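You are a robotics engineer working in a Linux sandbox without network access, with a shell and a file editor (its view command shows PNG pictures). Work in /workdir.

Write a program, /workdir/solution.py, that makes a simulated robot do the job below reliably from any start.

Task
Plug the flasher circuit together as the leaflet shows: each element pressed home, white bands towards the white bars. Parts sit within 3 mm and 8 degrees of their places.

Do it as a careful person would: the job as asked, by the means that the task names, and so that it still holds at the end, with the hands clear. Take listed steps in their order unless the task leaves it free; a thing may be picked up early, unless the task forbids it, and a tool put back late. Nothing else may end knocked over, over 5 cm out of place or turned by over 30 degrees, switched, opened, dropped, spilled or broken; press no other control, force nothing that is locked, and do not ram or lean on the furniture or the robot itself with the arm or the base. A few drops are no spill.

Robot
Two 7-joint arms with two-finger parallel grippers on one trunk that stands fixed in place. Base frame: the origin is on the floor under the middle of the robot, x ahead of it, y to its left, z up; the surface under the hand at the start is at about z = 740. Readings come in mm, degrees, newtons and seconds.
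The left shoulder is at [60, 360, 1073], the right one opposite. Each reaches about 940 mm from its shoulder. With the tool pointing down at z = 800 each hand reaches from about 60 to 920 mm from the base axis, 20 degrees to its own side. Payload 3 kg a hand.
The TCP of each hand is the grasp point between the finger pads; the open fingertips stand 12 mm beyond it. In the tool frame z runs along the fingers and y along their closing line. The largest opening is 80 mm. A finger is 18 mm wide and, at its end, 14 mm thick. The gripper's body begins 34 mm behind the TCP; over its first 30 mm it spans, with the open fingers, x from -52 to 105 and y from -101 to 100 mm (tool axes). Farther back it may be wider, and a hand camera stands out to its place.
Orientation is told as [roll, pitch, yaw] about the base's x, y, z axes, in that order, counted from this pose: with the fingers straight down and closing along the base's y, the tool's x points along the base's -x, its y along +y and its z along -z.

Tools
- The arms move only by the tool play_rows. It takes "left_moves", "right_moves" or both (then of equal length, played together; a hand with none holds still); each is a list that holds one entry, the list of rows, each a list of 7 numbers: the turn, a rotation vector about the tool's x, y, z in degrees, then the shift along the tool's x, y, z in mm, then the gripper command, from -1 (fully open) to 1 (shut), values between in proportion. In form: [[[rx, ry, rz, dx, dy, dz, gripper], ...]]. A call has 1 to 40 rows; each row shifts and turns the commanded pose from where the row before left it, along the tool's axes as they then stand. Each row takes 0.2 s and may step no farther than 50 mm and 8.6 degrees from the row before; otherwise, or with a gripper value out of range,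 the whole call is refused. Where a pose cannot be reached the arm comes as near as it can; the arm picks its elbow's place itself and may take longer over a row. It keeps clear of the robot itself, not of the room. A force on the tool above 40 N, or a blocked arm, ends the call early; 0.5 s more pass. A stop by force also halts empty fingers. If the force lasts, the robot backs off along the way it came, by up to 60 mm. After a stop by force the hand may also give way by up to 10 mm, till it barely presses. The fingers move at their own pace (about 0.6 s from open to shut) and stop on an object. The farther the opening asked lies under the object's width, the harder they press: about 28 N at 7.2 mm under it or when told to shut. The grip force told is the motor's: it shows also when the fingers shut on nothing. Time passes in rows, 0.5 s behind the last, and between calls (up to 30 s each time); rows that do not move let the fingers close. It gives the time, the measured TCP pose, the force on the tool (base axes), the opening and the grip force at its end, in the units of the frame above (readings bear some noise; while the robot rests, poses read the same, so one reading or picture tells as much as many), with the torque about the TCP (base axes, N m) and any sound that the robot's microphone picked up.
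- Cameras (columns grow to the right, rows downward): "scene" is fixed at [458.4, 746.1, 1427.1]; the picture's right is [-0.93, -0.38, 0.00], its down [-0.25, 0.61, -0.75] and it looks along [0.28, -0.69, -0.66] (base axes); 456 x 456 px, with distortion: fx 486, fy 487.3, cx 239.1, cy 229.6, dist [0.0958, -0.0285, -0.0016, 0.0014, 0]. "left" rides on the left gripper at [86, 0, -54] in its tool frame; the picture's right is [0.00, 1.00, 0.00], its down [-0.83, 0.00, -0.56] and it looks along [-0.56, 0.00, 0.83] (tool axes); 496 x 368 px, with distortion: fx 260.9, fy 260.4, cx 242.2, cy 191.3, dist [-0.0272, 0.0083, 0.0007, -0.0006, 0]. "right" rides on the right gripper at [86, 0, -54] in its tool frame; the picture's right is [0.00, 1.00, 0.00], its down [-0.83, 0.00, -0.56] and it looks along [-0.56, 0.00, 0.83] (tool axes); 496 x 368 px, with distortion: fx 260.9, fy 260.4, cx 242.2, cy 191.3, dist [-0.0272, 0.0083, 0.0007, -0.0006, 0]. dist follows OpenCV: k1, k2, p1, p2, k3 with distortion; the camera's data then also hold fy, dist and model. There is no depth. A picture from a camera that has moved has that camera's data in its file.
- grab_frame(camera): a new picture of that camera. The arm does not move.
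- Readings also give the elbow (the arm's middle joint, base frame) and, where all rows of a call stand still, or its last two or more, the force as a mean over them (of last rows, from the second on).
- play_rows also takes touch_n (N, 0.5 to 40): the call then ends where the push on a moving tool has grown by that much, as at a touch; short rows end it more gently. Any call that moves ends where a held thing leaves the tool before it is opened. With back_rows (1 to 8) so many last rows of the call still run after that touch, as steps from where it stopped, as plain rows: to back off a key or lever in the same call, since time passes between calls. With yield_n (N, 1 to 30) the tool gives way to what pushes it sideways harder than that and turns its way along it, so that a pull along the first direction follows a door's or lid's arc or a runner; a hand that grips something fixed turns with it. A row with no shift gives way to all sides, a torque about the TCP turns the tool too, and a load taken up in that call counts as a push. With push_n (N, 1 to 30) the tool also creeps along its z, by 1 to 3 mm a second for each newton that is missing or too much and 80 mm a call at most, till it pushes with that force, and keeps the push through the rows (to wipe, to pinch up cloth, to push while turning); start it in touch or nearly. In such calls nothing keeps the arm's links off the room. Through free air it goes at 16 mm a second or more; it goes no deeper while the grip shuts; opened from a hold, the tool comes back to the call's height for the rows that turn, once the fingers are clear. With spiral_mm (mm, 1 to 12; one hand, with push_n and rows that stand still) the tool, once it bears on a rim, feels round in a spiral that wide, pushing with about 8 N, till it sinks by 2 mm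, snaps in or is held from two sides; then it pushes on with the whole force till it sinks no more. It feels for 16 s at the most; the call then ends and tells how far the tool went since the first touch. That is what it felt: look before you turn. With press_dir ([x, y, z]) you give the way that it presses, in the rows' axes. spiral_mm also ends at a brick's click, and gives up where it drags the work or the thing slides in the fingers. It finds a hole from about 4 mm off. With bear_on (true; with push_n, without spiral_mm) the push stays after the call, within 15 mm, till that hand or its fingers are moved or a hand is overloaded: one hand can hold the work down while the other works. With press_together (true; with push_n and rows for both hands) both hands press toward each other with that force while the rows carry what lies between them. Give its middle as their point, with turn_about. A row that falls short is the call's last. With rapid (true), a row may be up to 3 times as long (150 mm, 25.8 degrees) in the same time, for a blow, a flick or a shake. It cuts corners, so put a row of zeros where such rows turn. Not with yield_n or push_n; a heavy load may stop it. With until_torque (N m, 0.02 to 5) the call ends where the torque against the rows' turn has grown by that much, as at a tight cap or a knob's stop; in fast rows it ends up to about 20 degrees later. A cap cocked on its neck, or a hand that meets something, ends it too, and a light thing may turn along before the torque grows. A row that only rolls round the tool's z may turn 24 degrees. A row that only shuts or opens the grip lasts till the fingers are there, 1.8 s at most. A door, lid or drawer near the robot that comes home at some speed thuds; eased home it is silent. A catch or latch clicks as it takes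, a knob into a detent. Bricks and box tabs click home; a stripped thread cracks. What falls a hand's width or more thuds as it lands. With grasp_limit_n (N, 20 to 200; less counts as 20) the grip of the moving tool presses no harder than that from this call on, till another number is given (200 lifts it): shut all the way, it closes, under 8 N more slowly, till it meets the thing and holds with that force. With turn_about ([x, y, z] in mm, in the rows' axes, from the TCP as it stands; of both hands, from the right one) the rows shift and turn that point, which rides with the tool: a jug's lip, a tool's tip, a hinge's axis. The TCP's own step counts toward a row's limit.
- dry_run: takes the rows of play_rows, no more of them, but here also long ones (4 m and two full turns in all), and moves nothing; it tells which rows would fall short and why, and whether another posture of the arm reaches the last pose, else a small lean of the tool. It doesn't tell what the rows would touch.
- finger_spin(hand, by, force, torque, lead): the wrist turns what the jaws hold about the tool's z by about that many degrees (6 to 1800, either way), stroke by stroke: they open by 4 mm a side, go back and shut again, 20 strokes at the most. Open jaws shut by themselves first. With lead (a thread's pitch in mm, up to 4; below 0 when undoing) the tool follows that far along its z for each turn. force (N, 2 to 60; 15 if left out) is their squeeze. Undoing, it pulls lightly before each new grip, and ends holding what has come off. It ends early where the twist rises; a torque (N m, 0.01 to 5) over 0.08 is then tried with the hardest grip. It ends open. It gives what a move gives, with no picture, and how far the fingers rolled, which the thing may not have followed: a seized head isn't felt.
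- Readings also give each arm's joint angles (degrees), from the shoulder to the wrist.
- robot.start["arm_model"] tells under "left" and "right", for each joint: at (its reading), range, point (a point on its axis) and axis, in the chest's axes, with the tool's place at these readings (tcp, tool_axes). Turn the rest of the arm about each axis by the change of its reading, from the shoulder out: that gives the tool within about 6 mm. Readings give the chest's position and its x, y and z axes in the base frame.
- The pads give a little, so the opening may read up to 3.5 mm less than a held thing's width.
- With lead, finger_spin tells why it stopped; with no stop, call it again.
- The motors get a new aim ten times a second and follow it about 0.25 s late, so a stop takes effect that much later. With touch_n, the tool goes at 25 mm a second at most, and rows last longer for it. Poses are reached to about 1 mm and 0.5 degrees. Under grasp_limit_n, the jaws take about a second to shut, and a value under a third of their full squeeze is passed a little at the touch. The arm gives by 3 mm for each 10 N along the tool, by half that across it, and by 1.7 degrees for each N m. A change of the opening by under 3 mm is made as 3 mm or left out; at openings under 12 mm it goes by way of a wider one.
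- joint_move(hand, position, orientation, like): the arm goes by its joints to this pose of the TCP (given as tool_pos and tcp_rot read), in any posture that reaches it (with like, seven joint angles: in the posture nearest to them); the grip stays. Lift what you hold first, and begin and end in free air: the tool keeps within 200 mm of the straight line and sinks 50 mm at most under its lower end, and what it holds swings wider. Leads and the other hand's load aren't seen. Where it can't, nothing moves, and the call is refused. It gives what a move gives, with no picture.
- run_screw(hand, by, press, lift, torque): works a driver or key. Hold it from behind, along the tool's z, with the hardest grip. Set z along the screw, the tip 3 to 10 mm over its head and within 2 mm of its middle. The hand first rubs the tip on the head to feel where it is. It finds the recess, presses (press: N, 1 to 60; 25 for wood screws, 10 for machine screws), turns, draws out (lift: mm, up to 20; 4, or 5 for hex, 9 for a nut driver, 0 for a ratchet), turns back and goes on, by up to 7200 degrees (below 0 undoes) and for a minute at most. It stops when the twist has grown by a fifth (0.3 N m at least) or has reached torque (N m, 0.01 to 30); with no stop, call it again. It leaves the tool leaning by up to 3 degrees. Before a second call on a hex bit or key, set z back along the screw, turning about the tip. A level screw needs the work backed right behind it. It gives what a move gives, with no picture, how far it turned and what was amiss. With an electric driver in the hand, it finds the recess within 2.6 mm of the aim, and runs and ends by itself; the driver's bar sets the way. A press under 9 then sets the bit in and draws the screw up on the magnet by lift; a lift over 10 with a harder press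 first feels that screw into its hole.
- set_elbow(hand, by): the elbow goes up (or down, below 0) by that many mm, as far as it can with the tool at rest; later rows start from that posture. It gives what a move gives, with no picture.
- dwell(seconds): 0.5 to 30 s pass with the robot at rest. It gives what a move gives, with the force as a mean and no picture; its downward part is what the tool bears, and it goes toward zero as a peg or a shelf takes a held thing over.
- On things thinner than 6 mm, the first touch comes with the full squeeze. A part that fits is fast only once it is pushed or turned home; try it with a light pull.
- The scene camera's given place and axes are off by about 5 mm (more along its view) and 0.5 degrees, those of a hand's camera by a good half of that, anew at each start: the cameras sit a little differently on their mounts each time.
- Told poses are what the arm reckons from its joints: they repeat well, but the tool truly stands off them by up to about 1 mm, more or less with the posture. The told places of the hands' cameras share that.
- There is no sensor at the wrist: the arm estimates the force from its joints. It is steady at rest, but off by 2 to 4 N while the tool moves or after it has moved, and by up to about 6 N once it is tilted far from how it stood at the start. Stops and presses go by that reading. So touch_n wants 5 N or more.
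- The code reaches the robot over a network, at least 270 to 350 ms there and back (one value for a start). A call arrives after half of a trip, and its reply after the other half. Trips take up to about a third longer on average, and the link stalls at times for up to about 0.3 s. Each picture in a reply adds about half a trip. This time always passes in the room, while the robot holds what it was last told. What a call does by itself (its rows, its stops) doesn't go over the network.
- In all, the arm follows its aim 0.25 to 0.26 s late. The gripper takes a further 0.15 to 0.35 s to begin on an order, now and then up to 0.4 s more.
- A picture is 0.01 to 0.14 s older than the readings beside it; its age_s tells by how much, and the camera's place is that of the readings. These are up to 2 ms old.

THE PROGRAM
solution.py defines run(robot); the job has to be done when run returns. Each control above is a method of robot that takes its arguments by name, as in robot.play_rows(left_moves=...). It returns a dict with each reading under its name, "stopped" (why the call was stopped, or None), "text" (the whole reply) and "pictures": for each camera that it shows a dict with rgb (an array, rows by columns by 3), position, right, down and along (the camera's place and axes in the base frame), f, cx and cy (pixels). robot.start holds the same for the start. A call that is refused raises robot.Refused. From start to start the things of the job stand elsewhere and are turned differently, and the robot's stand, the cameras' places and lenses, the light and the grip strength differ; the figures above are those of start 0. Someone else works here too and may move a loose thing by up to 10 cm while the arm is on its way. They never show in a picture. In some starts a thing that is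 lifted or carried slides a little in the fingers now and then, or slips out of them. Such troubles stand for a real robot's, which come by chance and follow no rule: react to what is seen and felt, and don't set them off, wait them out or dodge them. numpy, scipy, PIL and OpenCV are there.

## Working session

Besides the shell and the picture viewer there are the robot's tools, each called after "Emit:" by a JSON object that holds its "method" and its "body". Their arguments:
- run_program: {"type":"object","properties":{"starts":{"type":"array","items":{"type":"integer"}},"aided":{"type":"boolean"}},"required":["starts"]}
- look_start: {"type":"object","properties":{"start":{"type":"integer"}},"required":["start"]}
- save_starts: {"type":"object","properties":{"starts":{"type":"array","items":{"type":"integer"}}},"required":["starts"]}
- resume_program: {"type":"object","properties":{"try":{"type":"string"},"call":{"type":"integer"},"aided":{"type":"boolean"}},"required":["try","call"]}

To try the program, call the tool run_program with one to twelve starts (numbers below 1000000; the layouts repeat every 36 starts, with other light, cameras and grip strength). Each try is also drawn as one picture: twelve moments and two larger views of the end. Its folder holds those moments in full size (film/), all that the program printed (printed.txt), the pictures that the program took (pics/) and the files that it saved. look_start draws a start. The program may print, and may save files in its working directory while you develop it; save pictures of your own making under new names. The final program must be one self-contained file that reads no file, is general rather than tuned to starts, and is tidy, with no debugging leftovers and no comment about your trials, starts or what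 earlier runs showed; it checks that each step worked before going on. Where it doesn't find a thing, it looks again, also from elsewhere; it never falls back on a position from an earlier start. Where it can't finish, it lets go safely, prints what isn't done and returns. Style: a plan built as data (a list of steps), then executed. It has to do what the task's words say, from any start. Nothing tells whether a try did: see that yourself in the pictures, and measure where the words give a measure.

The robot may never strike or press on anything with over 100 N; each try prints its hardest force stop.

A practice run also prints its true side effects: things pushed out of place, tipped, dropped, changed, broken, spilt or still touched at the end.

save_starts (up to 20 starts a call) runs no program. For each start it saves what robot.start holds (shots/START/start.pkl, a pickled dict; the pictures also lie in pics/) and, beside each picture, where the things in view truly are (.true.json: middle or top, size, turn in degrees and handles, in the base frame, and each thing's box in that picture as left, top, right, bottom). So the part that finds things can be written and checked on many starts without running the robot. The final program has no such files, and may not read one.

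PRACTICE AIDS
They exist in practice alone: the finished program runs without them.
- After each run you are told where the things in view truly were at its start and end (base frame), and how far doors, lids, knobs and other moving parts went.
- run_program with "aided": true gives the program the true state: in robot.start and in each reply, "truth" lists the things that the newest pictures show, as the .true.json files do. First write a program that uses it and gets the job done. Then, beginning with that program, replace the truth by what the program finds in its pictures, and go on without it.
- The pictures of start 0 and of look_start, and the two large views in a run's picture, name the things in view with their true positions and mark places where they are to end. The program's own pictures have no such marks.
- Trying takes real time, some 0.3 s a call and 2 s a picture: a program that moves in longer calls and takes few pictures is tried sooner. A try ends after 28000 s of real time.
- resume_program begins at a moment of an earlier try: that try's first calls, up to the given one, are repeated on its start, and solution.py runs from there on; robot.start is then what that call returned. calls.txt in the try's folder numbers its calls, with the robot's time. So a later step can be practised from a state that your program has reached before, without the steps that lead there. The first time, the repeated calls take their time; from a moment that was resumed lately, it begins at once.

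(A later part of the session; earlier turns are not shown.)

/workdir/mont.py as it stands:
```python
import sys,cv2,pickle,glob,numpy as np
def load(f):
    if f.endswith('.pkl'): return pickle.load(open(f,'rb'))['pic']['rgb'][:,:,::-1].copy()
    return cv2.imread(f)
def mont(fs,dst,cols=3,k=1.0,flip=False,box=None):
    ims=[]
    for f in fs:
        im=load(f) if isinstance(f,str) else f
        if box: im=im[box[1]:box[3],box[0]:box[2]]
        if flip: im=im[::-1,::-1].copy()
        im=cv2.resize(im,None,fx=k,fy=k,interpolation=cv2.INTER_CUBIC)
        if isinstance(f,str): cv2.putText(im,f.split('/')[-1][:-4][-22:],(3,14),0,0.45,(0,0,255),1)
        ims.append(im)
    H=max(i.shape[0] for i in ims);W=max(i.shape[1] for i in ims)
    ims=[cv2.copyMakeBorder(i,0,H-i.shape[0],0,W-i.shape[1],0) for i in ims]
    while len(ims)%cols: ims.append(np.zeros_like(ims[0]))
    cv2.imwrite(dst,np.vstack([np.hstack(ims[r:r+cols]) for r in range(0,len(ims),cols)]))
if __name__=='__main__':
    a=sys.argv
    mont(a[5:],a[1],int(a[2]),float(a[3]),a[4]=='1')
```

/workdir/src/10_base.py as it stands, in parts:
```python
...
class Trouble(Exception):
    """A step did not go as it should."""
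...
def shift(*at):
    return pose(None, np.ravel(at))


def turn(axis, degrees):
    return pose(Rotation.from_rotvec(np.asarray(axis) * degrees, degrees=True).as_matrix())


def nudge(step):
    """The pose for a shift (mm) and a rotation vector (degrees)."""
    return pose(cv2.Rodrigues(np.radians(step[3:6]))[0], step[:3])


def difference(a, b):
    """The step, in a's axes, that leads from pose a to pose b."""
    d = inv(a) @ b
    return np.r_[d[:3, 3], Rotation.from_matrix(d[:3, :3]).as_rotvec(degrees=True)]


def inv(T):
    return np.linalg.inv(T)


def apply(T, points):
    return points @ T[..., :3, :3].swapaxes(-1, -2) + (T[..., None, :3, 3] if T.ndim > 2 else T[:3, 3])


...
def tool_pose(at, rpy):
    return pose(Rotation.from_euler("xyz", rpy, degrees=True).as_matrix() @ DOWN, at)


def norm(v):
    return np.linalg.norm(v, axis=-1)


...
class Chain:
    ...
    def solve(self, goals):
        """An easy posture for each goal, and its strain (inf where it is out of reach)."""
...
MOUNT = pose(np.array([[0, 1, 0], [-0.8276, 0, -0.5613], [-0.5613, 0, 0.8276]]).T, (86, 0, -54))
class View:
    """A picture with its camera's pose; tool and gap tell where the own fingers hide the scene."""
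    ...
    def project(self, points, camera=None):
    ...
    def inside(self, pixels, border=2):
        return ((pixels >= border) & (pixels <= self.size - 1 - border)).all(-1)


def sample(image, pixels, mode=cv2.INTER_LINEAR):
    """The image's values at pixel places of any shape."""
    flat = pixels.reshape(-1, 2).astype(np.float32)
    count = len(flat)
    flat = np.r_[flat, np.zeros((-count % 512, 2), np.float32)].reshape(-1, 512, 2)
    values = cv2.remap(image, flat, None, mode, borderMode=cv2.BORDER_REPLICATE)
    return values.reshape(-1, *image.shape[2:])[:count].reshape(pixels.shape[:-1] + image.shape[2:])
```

View /workdir/v/a.png

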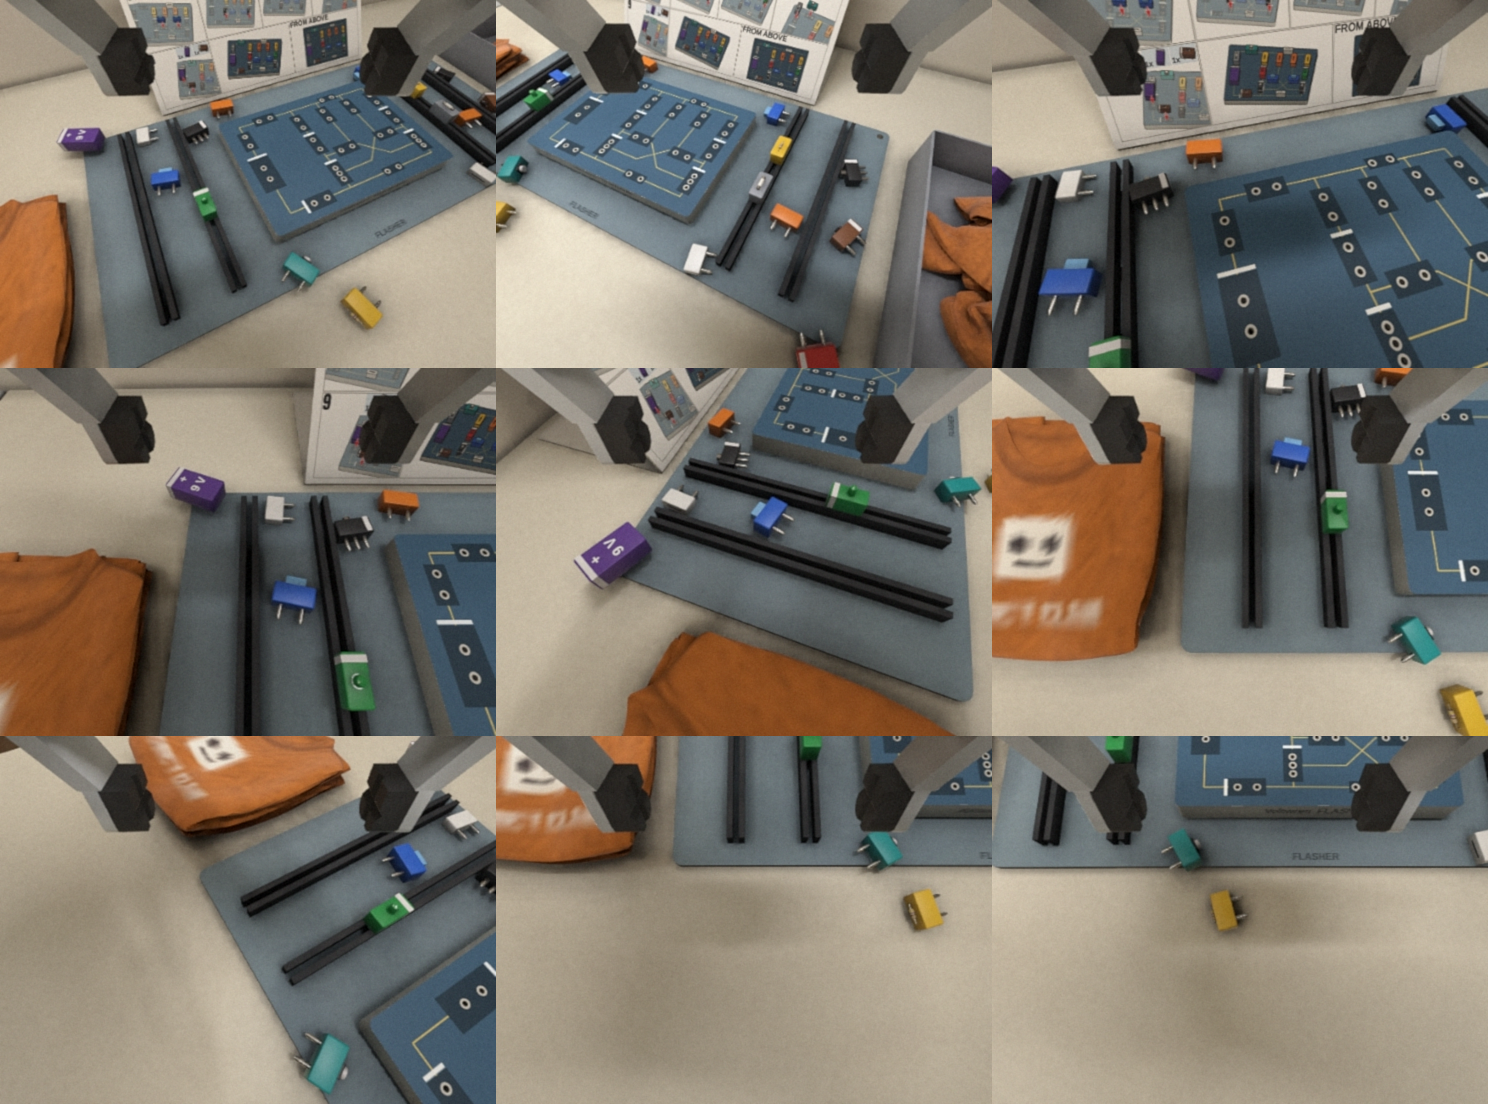

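```bash
cd /workdir; cat > t_off.py <<'E'
exec(open('/workdir/src/10_base.py').read())
import pickle
np.set_printoptions(precision=2,suppress=True,linewidth=200)
for s in (0,3):
  d=pickle.load(open(f'runs/010_start{s}/data.pkl','rb'))
  for n in d['snaps'][:-1][::3]:
    h=n['cam'];T=tool_pose(n[h+'_tool_pos'],n[h+'_tcp_rot']);v=View(n['pic'])
    C=T@MOUNT
    print(h,n['tag'],v.told[:3,3]-C[:3,3],Rotation.from_matrix(v.told[:3,:3]@C[:3,:3].T).as_rotvec(degrees=True))
E
python3 t_off.py; python3 -c "
import pickle,mont
ims=[pickle.load(open(f'shots/{s}/start.pkl','rb'))['pictures']['scene']['rgb'][120:400,20:456,::-1] for s in range(0,36,3)]
mont.mont(ims,'v/a.png',3,1.0)
"
```

```text
left over [ 1.09 -0.56 -0.55] [-0.04 -0.01  0.17]
left cal [ 1.21 -0.36 -0.43] [-0.01  0.07 -0.05]
left cal [ 1.35 -0.56 -0.63] [ 0.02 -0.02  0.03]
left survey [ 1.52 -0.05 -0.41] [-0.11  0.07  0.03]
left survey [ 1.32 -0.5  -0.28] [ 0.01 -0.03  0.19]
right cal [1.74 0.86 0.99] [ 0.04  0.04 -0.02]
right cal [1.45 0.75 0.63] [ 0.03  0.05 -0.03]
right survey [1.27 0.59 1.41] [-0.14  0.08  0.24]
right survey [1.56 0.98 0.56] [-0.08  0.12  0.14]
right survey [1.62 0.52 0.69] [0.08 0.12 0.04]
left over [-0.98 -0.8   0.2 ] [-0.07 -0.2   0.19]
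left cal [-0.34 -0.91 -0.35] [ 0.03 -0.01  0.05]
left cal [-0.84 -0.82 -0.47] [ 0.03 -0.17  0.03]
left survey [-0.93 -0.68 -0.61] [-0.15 -0.04  0.16]
left survey [-0.88 -1.11 -0.19] [-0.07 -0.13  0.24]
right cal [ 0.08 -1.22  0.52] [ 0.   -0.13  0.11]
right cal [-0.06 -1.22  0.16] [-0.03 -0.08  0.05]
right survey [0.27 0.2  0.51] [-0.08 -0.11  0.15]
right survey [-0.14 -1.08  0.72] [-0.09 -0.07  0.19]
right survey [ 0.09 -1.26  0.79] [ 0.04 -0.1   0.05]
```

View /workdir/v/a.png

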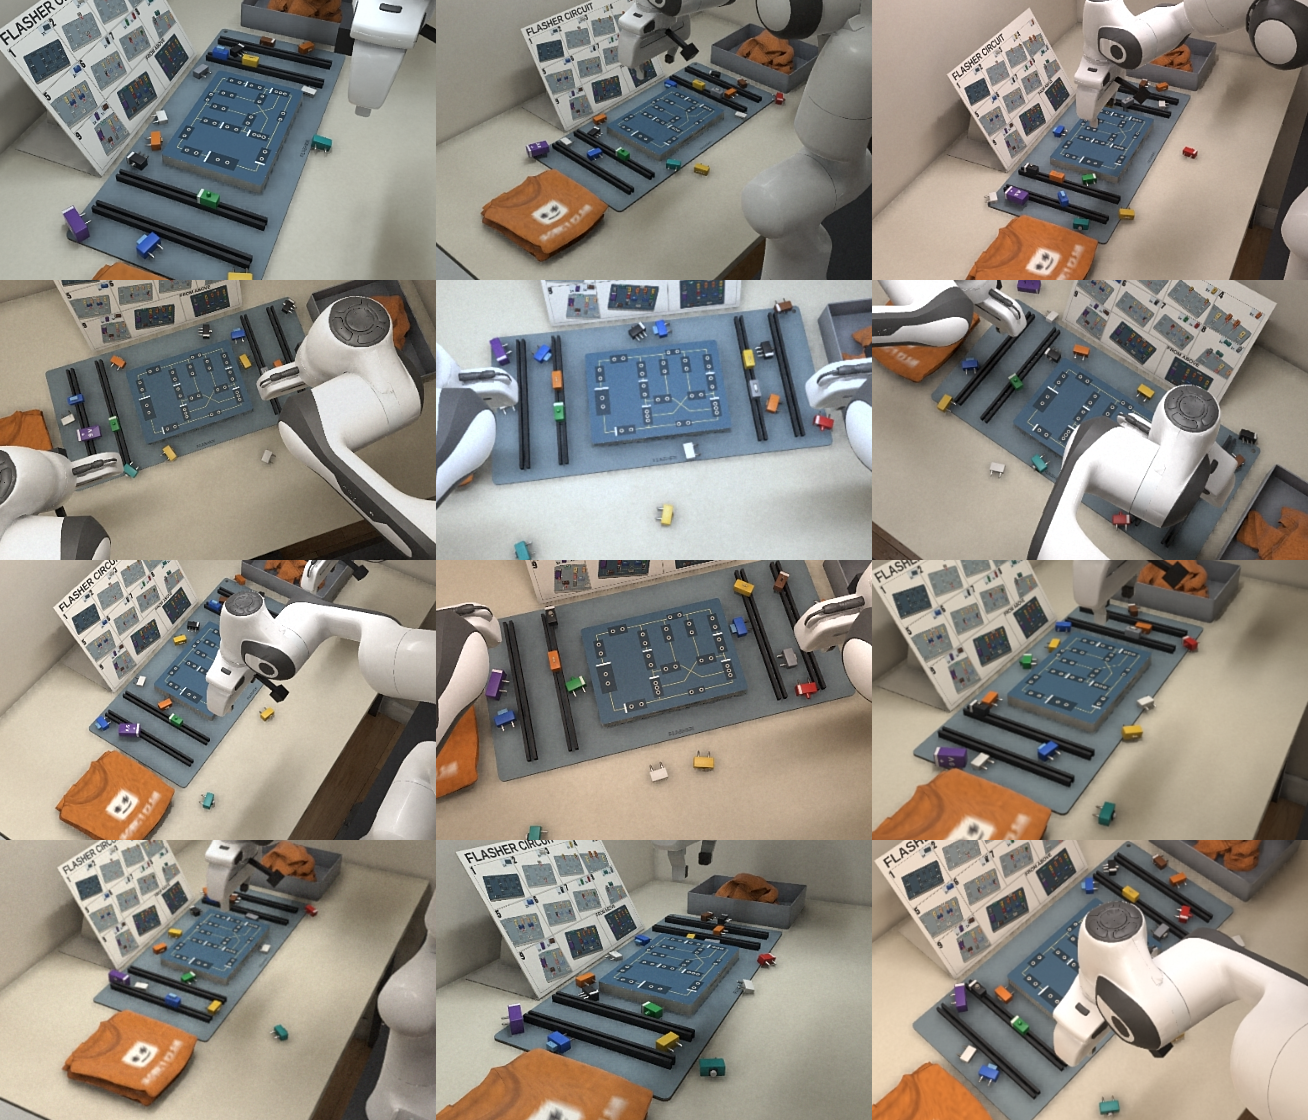

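```bash
cd /workdir; cat > src/20_board.py <<'E'


# ---------------------------------------------------------------- the board

def ring_kernel(step):
    r = step * np.hypot(*np.mgrid[-round(7 / step):round(7 / step) + 1, -round(7 / step):round(7 / step) + 1])
    ring, rest = (r > 2.6) & (r < 4.2), (r < 2) | ((r > 5) & (r < 6))
    return cv2.GaussianBlur(np.float32(ring / ring.sum() - rest / rest.sum()), (0, 0), 0.4 / step)


def flatten(view, plane, xs, ys):
    """How bright the view shows a grid on a plane (on a log scale), and where it shows it at all."""
    pixels = view.project(apply(plane, np.stack(np.meshgrid(xs, ys, [0.0], indexing="ij"), -1)[:, :, 0]))
    return np.log(sample(view.rgb.min(2).astype(np.float32), pixels) + 10), view.inside(pixels)


def find_board(views):
    """The board's pose to a few mm from its pattern of bright rings, or None."""
    plane, step = shift(0, 0, BOARD_TOP), 2.0
    xs, ys = np.arange(300, 1100, step), np.arange(-500, 500, step)
    spots = []
    for view in views:
        bright, seen = flatten(view, plane, xs, ys)
        spots.append(np.clip(cv2.GaussianBlur(bright, (0, 0), 1.5) - cv2.GaussianBlur(bright, (0, 0), 3.5), -0.1, 0.2) * seen)
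    best, margin = (0.12, None), 80
    for yaw in range(-12, 13, 2):
        cells = np.round(apply(turn(Z, yaw), SOCKETS)[:, :2] / step).astype(int) + margin
        votes = [sum(s[i:i - 2 * margin, j:j - 2 * margin] for i, j in cells) / len(cells) for s in spots]
        votes = cv2.GaussianBlur(sum(cv2.dilate(v, np.ones((5, 5))) for v in votes), (0, 0), 2)
        i, j = np.unravel_index(votes.argmax(), votes.shape)
        if votes[i, j] > best[0]:
            best = votes[i, j], shift(xs[i + margin], ys[j + margin], BOARD_TOP) @ turn(Z, yaw)
    return best[1]


def find_rings(view, board, reach=12.0):
    """Which of the board's sockets the view shows, and at which pixels."""
    step = 0.4
    xs, ys = np.arange(-112, 112, step), np.arange(-150, 150, step)
    bright, seen = flatten(view, board, xs, ys)
    score = cv2.filter2D(bright, -1, ring_kernel(step)) * cv2.erode(np.uint8(seen), np.ones((31, 31)))
    peak = (score == cv2.dilate(score, np.ones((15, 15)))) & (score > 0.4)
    i, j = np.nonzero(peak[1:-1, 1:-1])
    i, j = i + 1, j + 1
    if len(i) < 3:
        return np.zeros(0, int), np.zeros((0, 2))
    offset = [0.5 * (a - b) / (a + b - 2 * score[i, j] - 1e-9)
              for a, b in ((score[i - 1, j], score[i + 1, j]), (score[i, j - 1], score[i, j + 1]))]
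    found = np.c_[xs[i] + step * offset[0], ys[j] + step * offset[1]]
    shifts = (found[:, None] - SOCKETS[:, :2]).reshape(-1, 2)
    shifts = np.r_[shifts[norm(shifts) < reach], np.zeros((1, 2))]
    misses = norm(found[:, None, None] - SOCKETS[:, None, :2] - shifts).min(0)
    expected = SOCKETS[:, :2] + shifts[np.exp(-(misses / 3) ** 2).sum(0).argmax()]
    for limit in (3.5, 2.5, 1.5):
        distance = norm(found[:, None] - expected)
        which = np.flatnonzero(distance.min(0) < limit)
        points = found[distance.argmin(0)[which]]
        if len(which) >= 8:
            basis = np.c_[SOCKETS[:, :2], np.full(len(SOCKETS), 100.0)]
            expected += basis @ np.linalg.solve(basis[which].T @ basis[which] + 50 * np.eye(3), basis[which].T @ (points - expected[which]))
    return which, view.project(apply(board, np.c_[points, np.zeros(len(points))]))
E
cat > t_ba.py <<'E'
import sys
exec(open('/workdir/src/10_base.py').read())
PL=[(45,80,0),(45,-78,0),(-25,48,1),(115,48,1),(22,48,1),(68,48,1),(10,-22,0),(80,-22,0),(-25,-54,1),(115,-54,1),(-25,2,1),(115,2,1),(-70,78,0),(-112,48,1),(-112,-14,1),(-70,-78,0)]
SOCKETS=np.array([(v+s*9.5*a,-u-s*9.5*(1-a),0) for u,v,a in PL for s in(-1,1)]+[(-54,25,0),(-54,-115,0)]);BOARD_TOP=770
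exec(open('/workdir/src/20_board.py').read())
import pickle,time
np.set_printoptions(precision=2,suppress=True,linewidth=200)
for s in range(4):
  d=pickle.load(open(f'runs/010_start{s}/data.pkl','rb'));t=time.time()
  B=find_board([View(n['pic']) for n in d['snaps'][:2]]);print(B[:3,3],B[0,1],time.time()-t)
  for mode in('cam','tool'):
    obs=[]
    for n in d['snaps'][:-1]:
      h=n['cam'];v=View(n['pic']);T=tool_pose(n[h+'_tool_pos'],n[h+'_tcp_rot'])
      if mode=='cam':
        st=d['start'];off=View(st['pictures'][h]).told[:3,3]-(tool_pose(st[h+'_tool_pos'],st[h+'_tcp_rot'])@MOUNT)[:3,3]
        T=shift(-off)@v.told@inv(MOUNT)
      w,px=find_rings(v,B)
      if len(w)>=8: obs.append((h=='right',v,T,w,px,n['tag']))
    def res(x):
      Bd=B@nudge(np.r_[x[:3],0,0,x[3]]);M=[MOUNT@nudge(x[4:10]),MOUNT@nudge(x[10:16])];A=[shift(x[16:19]),shift(x[19:22])];E=x[22:].reshape(-1,6)
      r=[(v.project(apply(Bd,SOCKETS[w]),A[k]@T@nudge(e)@M[k])-px).ravel()/.15 for (k,v,T,w,px,_),e in zip(obs,E)]
      return np.concatenate(r+[(E/[.4,.4,.4,.08,.08,.08]).ravel(),x[4:16]/([2,2,5,.5,.5,.5]*2),x[16:22]/.6,[x[2]/3]])
    t=time.time();o=least_squares(res,np.zeros(22+6*len(obs)),loss='soft_l1');x=o.x
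    print(mode,len(obs),[len(o_[3]) for o_ in obs],round(o.cost),round(time.time()-t,1),'board',(B@nudge(np.r_[x[:3],0,0,x[3]]))[:3,3],x[3].round(2),'M',x[4:16],'A',x[16:22],'E',x[22:].reshape(-1,6).std(0))
E
python3 t_ba.py
```

```text
[698.  74. 770.] 0.0 0.15879607200622559
cam 17 [34, 29, 25, 32, 33, 22, 12, 33, 34, 30, 33, 33, 25, 10, 13, 8, 23] 72 4.0 board [699.86  75.2  770.15] 0.03 M [-0.78 -0.42  7.99 -0.59  0.17 -0.01  0.55 -1.3  -5.54 -0.4  -0.19 -0.15] A [-0.23  0.01 -0.27  0.23 -0.01  0.26] E [0.11 0.12 0.16 0.05 0.04 0.02]
tool 17 [34, 29, 25, 32, 33, 22, 12, 33, 34, 30, 33, 33, 25, 10, 13, 8, 23] 85 7.2 board [699.79  75.16 770.01] 0.03 M [-0.71 -0.59  8.15 -0.61  0.17 -0.07  0.4  -1.39 -5.54 -0.39 -0.15 -0.17] A [-0.28  0.25 -0.23  0.28 -0.25  0.23] E [0.21 0.16 0.29 0.04 0.06 0.1 ]
[750. -24. 770.] 0.0 0.10605454444885254
cam 20 [23, 33, 31, 31, 32, 34, 23, 9, 17, 33, 34, 34, 33, 33, 25, 9, 14, 12, 8, 19] 126 3.7 board [750.11 -24.74 770.05] 0.01 M [ 0.23 -0.37 -0.07 -0.02  0.12  0.15 -0.64 -0.51  3.14 -0.04  0.22 -0.14] A [ 0.16 -0.34  0.12 -0.16  0.34 -0.12] E [0.16 0.19 0.14 0.06 0.04 0.05]
tool 20 [23, 33, 31, 31, 32, 34, 23, 9, 17, 33, 34, 34, 33, 33, 25, 9, 14, 12, 8, 19] 132 3.8 board [749.94 -24.91 770.44] 0.02 M [ 0.31 -0.5  -0.24 -0.    0.13  0.14 -0.85 -0.59  2.77 -0.05  0.24 -0.09] A [ 0.06 -0.39  0.11 -0.06  0.39 -0.12] E [0.17 0.17 0.22 0.05 0.04 0.08]
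[648. -22. 770.] 0.0 0.14961028099060059
cam 21 [17, 32, 33, 31, 32, 32, 34, 24, 10, 21, 33, 34, 34, 33, 32, 25, 9, 17, 12, 8, 22] 108 5.3 board [649.9  -24.71 769.53] 0.03 M [-0.13  0.07 -3.97 -0.28  0.07  0.11 -2.5   0.18  0.4  -0.25 -0.18 -0.24] A [ 0.06 -0.2   0.04 -0.06  0.2  -0.02] E [0.11 0.09 0.18 0.03 0.03 0.02]
tool 21 [17, 32, 33, 31, 32, 32, 34, 24, 10, 21, 33, 34, 34, 33, 32, 25, 9, 17, 12, 8, 22] 129 4.8 board [649.7  -24.28 770.05] 0.13 M [-0.21  0.19 -4.61 -0.33  0.08 -0.02 -2.5   0.23 -0.17 -0.29 -0.15 -0.31] A [-0.16 -0.02 -0.03  0.16  0.02  0.03] E [0.2  0.19 0.36 0.07 0.06 0.08]
[650.  24. 770.] 0.0 0.12569665908813477
cam 17 [34, 29, 25, 32, 31, 22, 14, 34, 33, 24, 33, 30, 25, 8, 12, 8, 18] 68 3.7 board [650.33  25.3  770.39] 0.04 M [ 1.22 -0.52  4.5  -0.28  0.13  0.05 -1.34 -0.6   6.02  0.02  0.37 -0.16] A [ 0.19  0.01  0.06 -0.19 -0.01 -0.07] E [0.11 0.1  0.13 0.03 0.03 0.02]
tool 17 [34, 29, 25, 32, 31, 22, 14, 34, 33, 24, 33, 30, 25, 8, 12, 8, 18] 78 4.0 board [649.91  25.12 770.73] -0.02 M [ 0.88 -0.46  3.86 -0.38  0.16  0.02 -1.16 -0.56  5.44 -0.08  0.35 -0.22] A [ 0.21  0.13  0.   -0.21 -0.13 -0.03] E [0.11 0.26 0.26 0.05 0.04 0.06]
```

```bash
cd /workdir; cat >> src/20_board.py <<'E'


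def register(view, board, which, pixels, slack=(0.6, 0.15)):
    """The camera pose that puts the sockets on the rings seen, not far from the one expected."""
    points, spread = apply(board, SOCKETS[which]), np.repeat(slack, 3)

    def misses(step):
        return np.r_[(view.project(points, view.camera @ nudge(step)) - pixels).ravel() / 0.15, step / spread]

    return view.camera @ nudge(least_squares(misses, np.zeros(6), loss="soft_l1").x)


def calibrate(shots, board):
    """From (hand, view) pairs of the board: its pose, and each hand's camera mount and offset."""
    seen = []
    for side, view in shots:
        which, pixels = find_rings(view, board)
        if len(which) >= 16:
            seen.append((SIDES.index(side), view.tool, register(view, board, which, pixels, (20, 3))))
    if min(sum(k == hand for k, _, _ in seen) for hand in (0, 1)) < 3:
        raise Trouble("too few clear pictures of the board")

    def unpack(x):
        return (board @ nudge(np.r_[x[:3], 0, 0, x[3]]), [MOUNT @ nudge(m) for m in x[4:16].reshape(2, 6)],
                x[16:].reshape(2, 3))

    def misses(x):
        better, mounts, offsets = unpack(x)
        steps = [difference(shift(offsets[k]) @ tool @ mounts[k], better @ inv(board) @ camera) for k, tool, camera in seen]
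        return np.r_[(steps / np.repeat([0.25, 0.06], 3)).ravel(), x[2] / 1.0, x[4:16] / ([2, 2, 5, 0.5, 0.5, 0.5] * 2), x[16:] / 0.5]

    better, mounts, offsets = unpack(least_squares(misses, np.zeros(22), loss="soft_l1").x)
    return better, dict(zip(SIDES, mounts)), dict(zip(SIDES, offsets))
E
cat > src/15_kit.py <<'E'
SIDES=("left","right")
PL=[(45,80,0),(45,-78,0),(-25,48,1),(115,48,1),(22,48,1),(68,48,1),(10,-22,0),(80,-22,0),(-25,-54,1),(115,-54,1),(-25,2,1),(115,2,1),(-70,78,0),(-112,48,1),(-112,-14,1),(-70,-78,0)]
SOCKETS=np.array([(v+s*9.5*a,-u-s*9.5*(1-a),0) for u,v,a in PL for s in(-1,1)]+[(-54,25,0),(-54,-115,0)]);BOARD_TOP=770
E
cat > dev.py <<'E'
import glob,pickle,time,os,sys
for _f in sorted(glob.glob('/workdir/src/*.py')): exec(compile(open(_f).read(),_f,'exec'))
np.set_printoptions(precision=2,suppress=True,linewidth=200)
def dataset(s,tags=('over','cal','survey')):
    f=sorted(glob.glob(f'/workdir/runs/*_start{s}/data.pkl'))[-1]
    d=pickle.load(open(f,'rb'));st=d['start'];shots=[]
    for n in d['snaps'][:-1]:
        h=n['cam'];v=View(n['pic'],gap=80.)
        off=View(st['pictures'][h]).told[:3,3]-(tool_pose(st[h+'_tool_pos'],st[h+'_tcp_rot'])@MOUNT)[:3,3]
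        v.tool=shift(-off)@v.told@inv(MOUNT);v.tag=n['tag'];v.side=h;shots.append((h,v))
    cf=f.replace('data.pkl','cal.pkl')
    if not os.path.exists(cf):
        B=find_board([v for h,v in shots[:2]])
        pickle.dump(calibrate([x for x in shots if x[1].tag!='survey'],B),open(cf,'wb'))
    B,M,A=pickle.load(open(cf,'rb'))
    for h,v in shots: v.tool=shift(A[h])@v.tool;v.camera=v.tool@M[h]
    return B,[v for h,v in shots if v.tag in tags],[t for t in d['snaps'][-1]['truth']],st
def ortho(views,plane,xr,yr,k=2,grid=0,med=True):
    xs=np.arange(xr[1],xr[0],-1/k);ys=np.arange(yr[1],yr[0],-1/k)
    P=apply(plane,np.stack(np.meshgrid(xs,ys,[0.],indexing='ij'),-1)[:,:,0]);st=[]
    for v in views:
        px=v.project(P);im=sample(v.rgb,px,cv2.INTER_CUBIC).astype(np.float32);im[~v.inside(px)]=np.nan;st.append(im)
    import warnings;warnings.simplefilter('ignore')
    im=np.nan_to_num(np.nanmedian(st,0)).astype(np.uint8)[:,:,::-1].copy()
    if grid:
        o=im.copy()
        for x in range(int(np.ceil(xr[0]/grid))*grid,int(xr[1]),grid):
            u=int(round((xr[1]-x)*k));cv2.line(o,(0,u),(9999,u),(0,255,0),1)
        for y in range(int(np.ceil(yr[0]/grid))*grid,int(yr[1]),grid):
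            u=int(round((yr[1]-y)*k));cv2.line(o,(u,0),(u,9999),(0,255,0),1)
        im=cv2.addWeighted(im,.8,o,.2,0)
        for x in range(int(np.ceil(xr[0]/grid))*grid,int(xr[1]),grid): cv2.putText(im,str(x),(0,int(round((xr[1]-x)*k))-1),0,.33,(0,0,255),1)
        for y in range(int(np.ceil(yr[0]/grid))*grid,int(yr[1]),grid): cv2.putText(im,str(y),(int(round((yr[1]-y)*k))+1,10),0,.33,(0,0,255),1)
    return im
E
cat > t.py <<'E'
from dev import *
for s in range(4):
    t=time.time();B,V,T,st=dataset(s);print(B[:3,3],time.time()-t)
B,V,T,st=dataset(3)
cv2.imwrite('v/a.png',ortho(V,B@shift(0,0,-24),(-420,260),(-620,620),1.25,50))
E
python3 t.py
```

```text
[699.98  75.08 770.2 ] 2.0108749866485596
[750.17 -24.88 770.05] 1.4989967346191406
[649.96 -24.81 769.65] 1.9231963157653809
[650.28  25.36 770.18] 1.797114372253418
```

View /workdir/v/a.png

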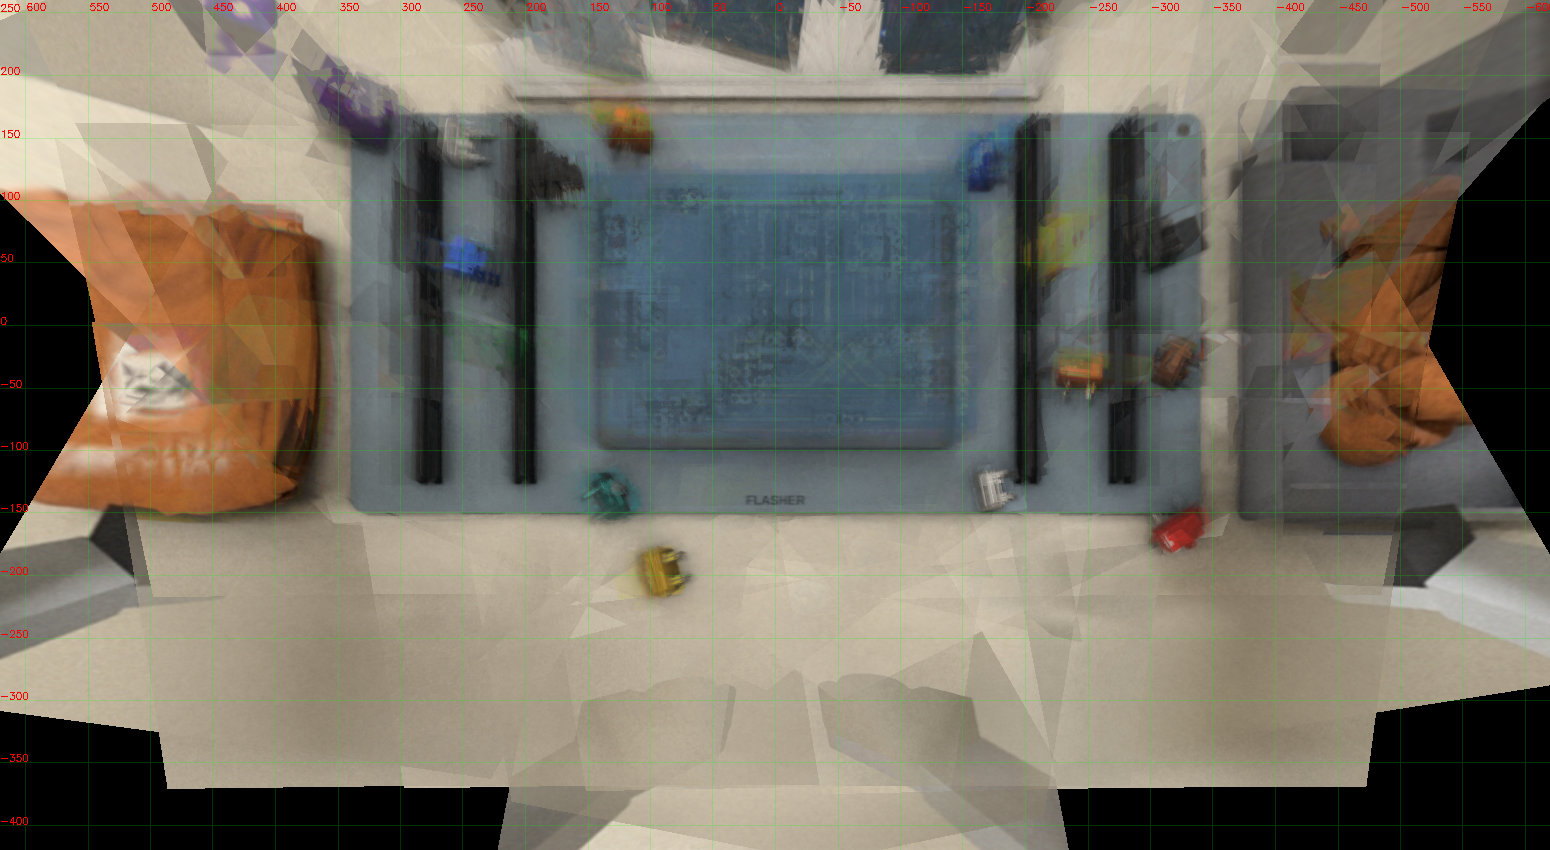

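```bash
cd /workdir; cat >> dev.py <<'E'
_C=np.array([[i,j,k] for i in(-1,1) for j in(-1,1) for k in(-1,1)],float)
_E=[(a,b) for a in range(8) for b in range(a) if abs(_C[a]-_C[b]).sum()==2]
def wire(v,boxes,centre=None,half=60,k=4,col=(0,255,0),rgb=None,text=None):
    "boxes: (pose, half sizes)"
    im=(v.rgb if rgb is None else rgb)[:,:,::-1]
    if centre is None: o=np.zeros(2);im=cv2.resize(im,None,fx=k,fy=k,interpolation=cv2.INTER_CUBIC)
    else:
        o=np.round(v.project(np.array(centre,float)))-half
        M=np.array([[k,0,-o[0]*k+(k-1)/2],[0,k,-o[1]*k+(k-1)/2]],float);im=cv2.warpAffine(np.ascontiguousarray(im),M,(int(2*half*k),int(2*half*k)),flags=cv2.INTER_CUBIC)
    raw=im.copy()
    for T,h in boxes:
        c=apply(inv(T),v.camera[:3,3]);h=np.array(h,float)
        for a,b in _E:
            ax=[i for i in range(3) if _C[a][i]==_C[b][i]]
            if not any(c[i]*_C[a][i]>h[i] for i in ax): continue
            P=apply(T,np.linspace(_C[a]*h,_C[b]*h,12))
            if ((P-v.camera[:3,3])@v.camera[:3,2]).min()<10: continue
            p=(v.project(P)-o)*k+(k-1)/2
            cv2.polylines(im,[np.round(p*16).astype(np.int32)],False,col,1,cv2.LINE_AA,4)
    im=cv2.addWeighted(im,.55,raw,.45,0)[::-1,::-1].copy()
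    if text: cv2.putText(im,text,(2,11),0,.4,(0,0,255),1)
    return im
def bx(B,x,y,z):
    return B@shift(np.mean(x),np.mean(y),np.mean(z)),[abs(x[1]-x[0])/2,abs(y[1]-y[0])/2,abs(z[1]-z[0])/2]
from mont import mont
def best_views(V,p,n=4,border=25):
    c=[v for v in V if v.inside(v.project(p),border) and (v.project(p)[1]<270 or 150<v.project(p)[0]<340)]
    return sorted(c,key=lambda v:norm(v.camera[:3,3]-p))[:n]
E
cat > t.py <<'E'
from dev import *
B,V,T,st=dataset(3)
bs=[bx(B,(-125,155),(y+s*2.5,y+s*8.5),(-24,-10)) for y in(-275,-200,200,275) for s in(-1,1)]+[bx(B,(-150,170),(-340,340),(-30,-24)),bx(B,(-98,98),(-140,140),(-24,0))]
ims=[]
for p in [(-125,200,-15),(-125,275,-15),(150,200,-15),(-125,-275,-15)]:
    p=apply(B,np.array(p,float))
    for v in best_views(V,p,3): ims.append(wire(v,bs,p,30,6))
mont(ims,'v/a.png',4)
B,V,T,st=dataset(3)
bs=[bx(B,(-150,150),(-372,-600),(-30,50)),(B@shift(182,0,-30)@turn(Y,25)@shift(0,0,160),(1,208,160)),bx(B,(-140,80),(368,600),(-30,-5))]
mont([wire(V[i],bs,k=1) for i in (0,1,7,8,9,20,21,22,23)],'v/b.png',3)
E
python3 t.py
```

```text
(no output)
```

View /workdir/v/a.png

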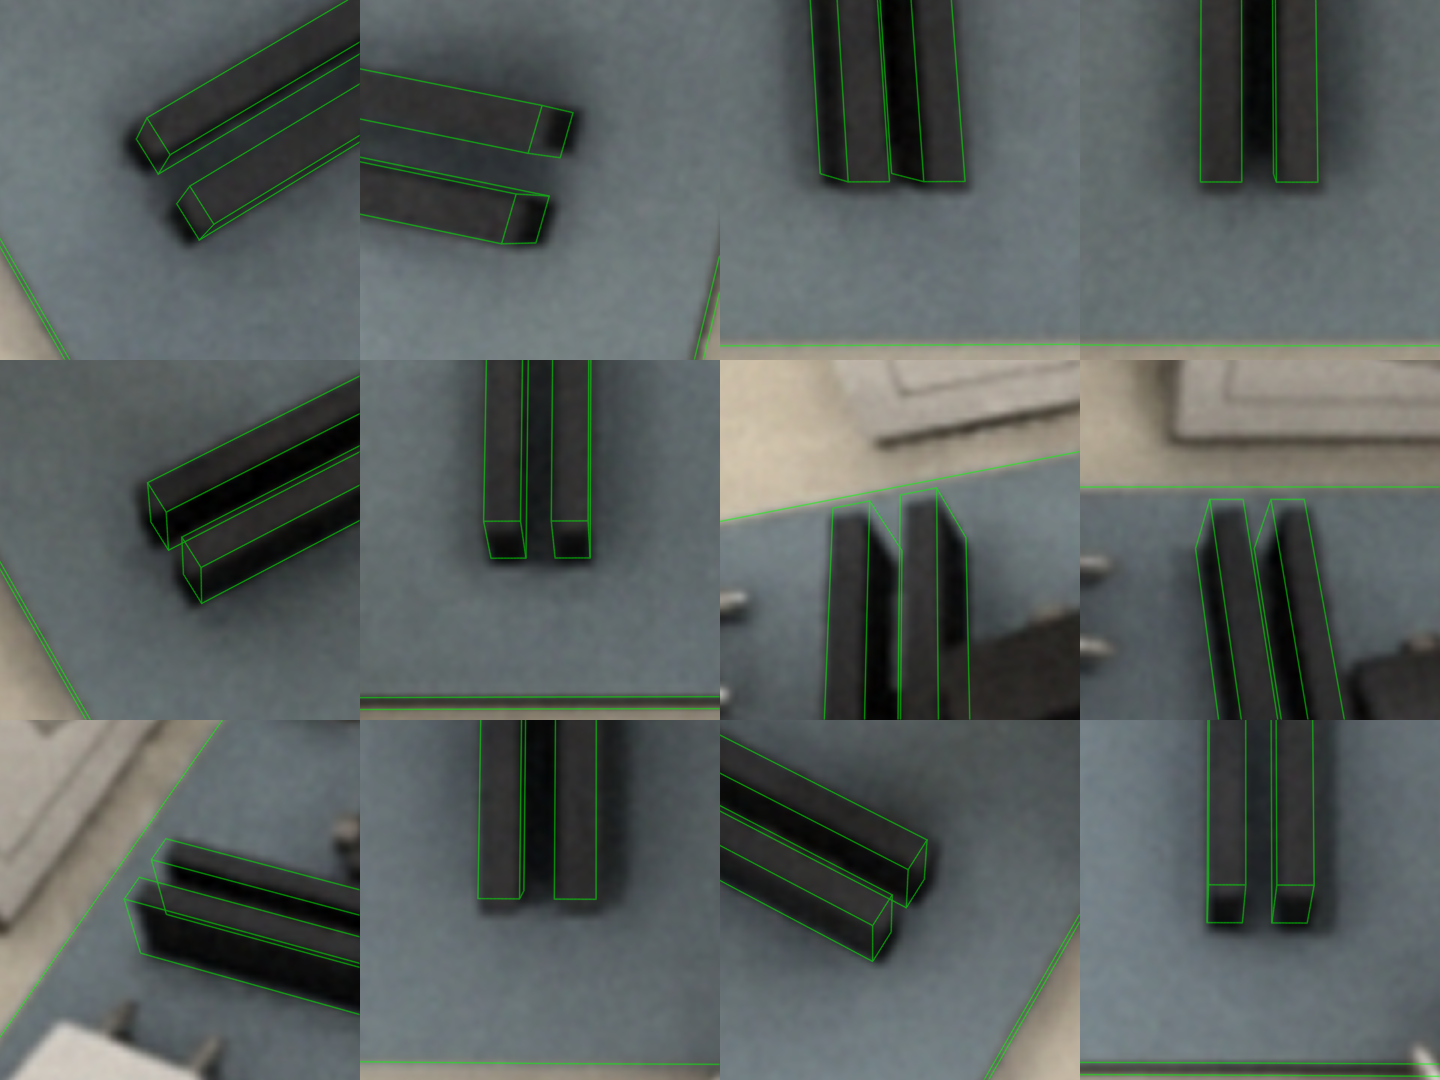

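View /workdir/v/b.png

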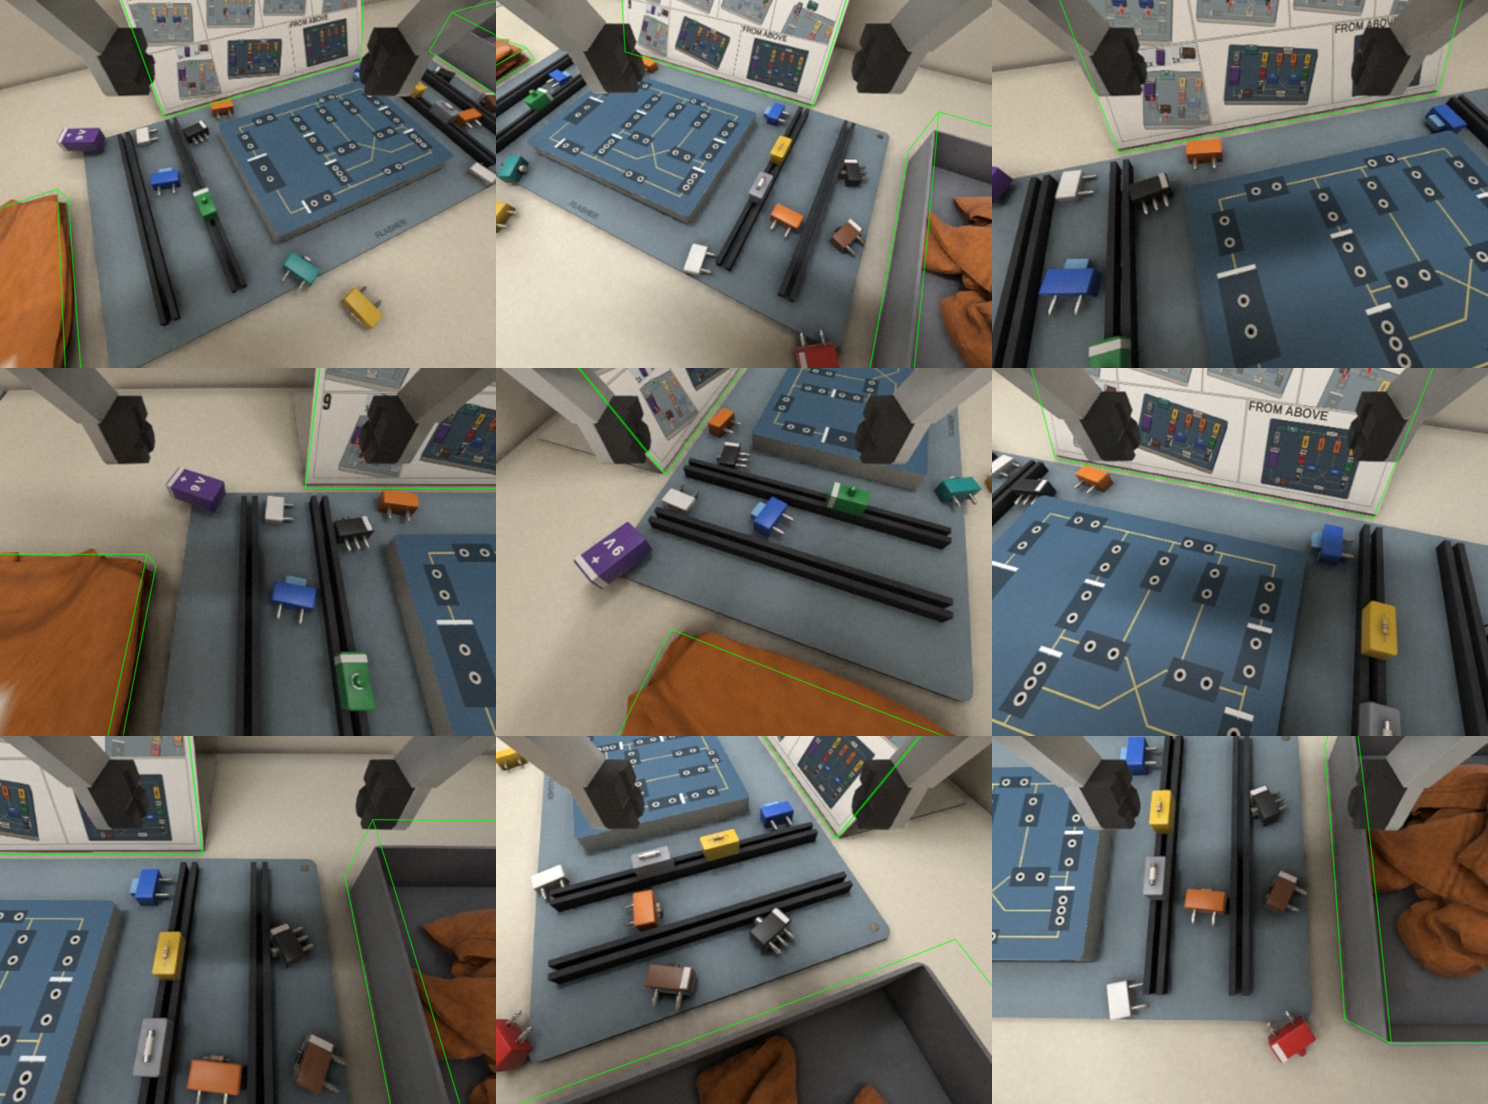

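```bash
cd /workdir; cat > t.py <<'E'
from dev import *
D=[dataset(s) for s in range(4)]
for fn,names in (('a',['supply','fuse','key','diode','small']),('b',['red','green','capac','transis','link'])):
  ims=[]
  for nm in names:
    c=[]
    for B,V,T,st in D:
        for t in T:
            if t['name'].startswith(nm):
                p=np.array(t['centre'])
                for v in best_views(V,p,2): c.append((norm(v.camera[:3,3]-p),v,p,t))
    c.sort(key=lambda x:x[0])
    for d,v,p,t in c[:7]:
        z=(p-v.camera[:3,3])@v.camera[:3,2];h=int(260*34/z)
        ims.append(cv2.resize(wire(v,[],p,h,4),(220,220),interpolation=cv2.INTER_AREA))
    while len(ims)%7: ims.append(ims[0]*0)
  mont(ims,f'v/{fn}.png',7)
E
python3 t.py
```

```text
(no output)
```

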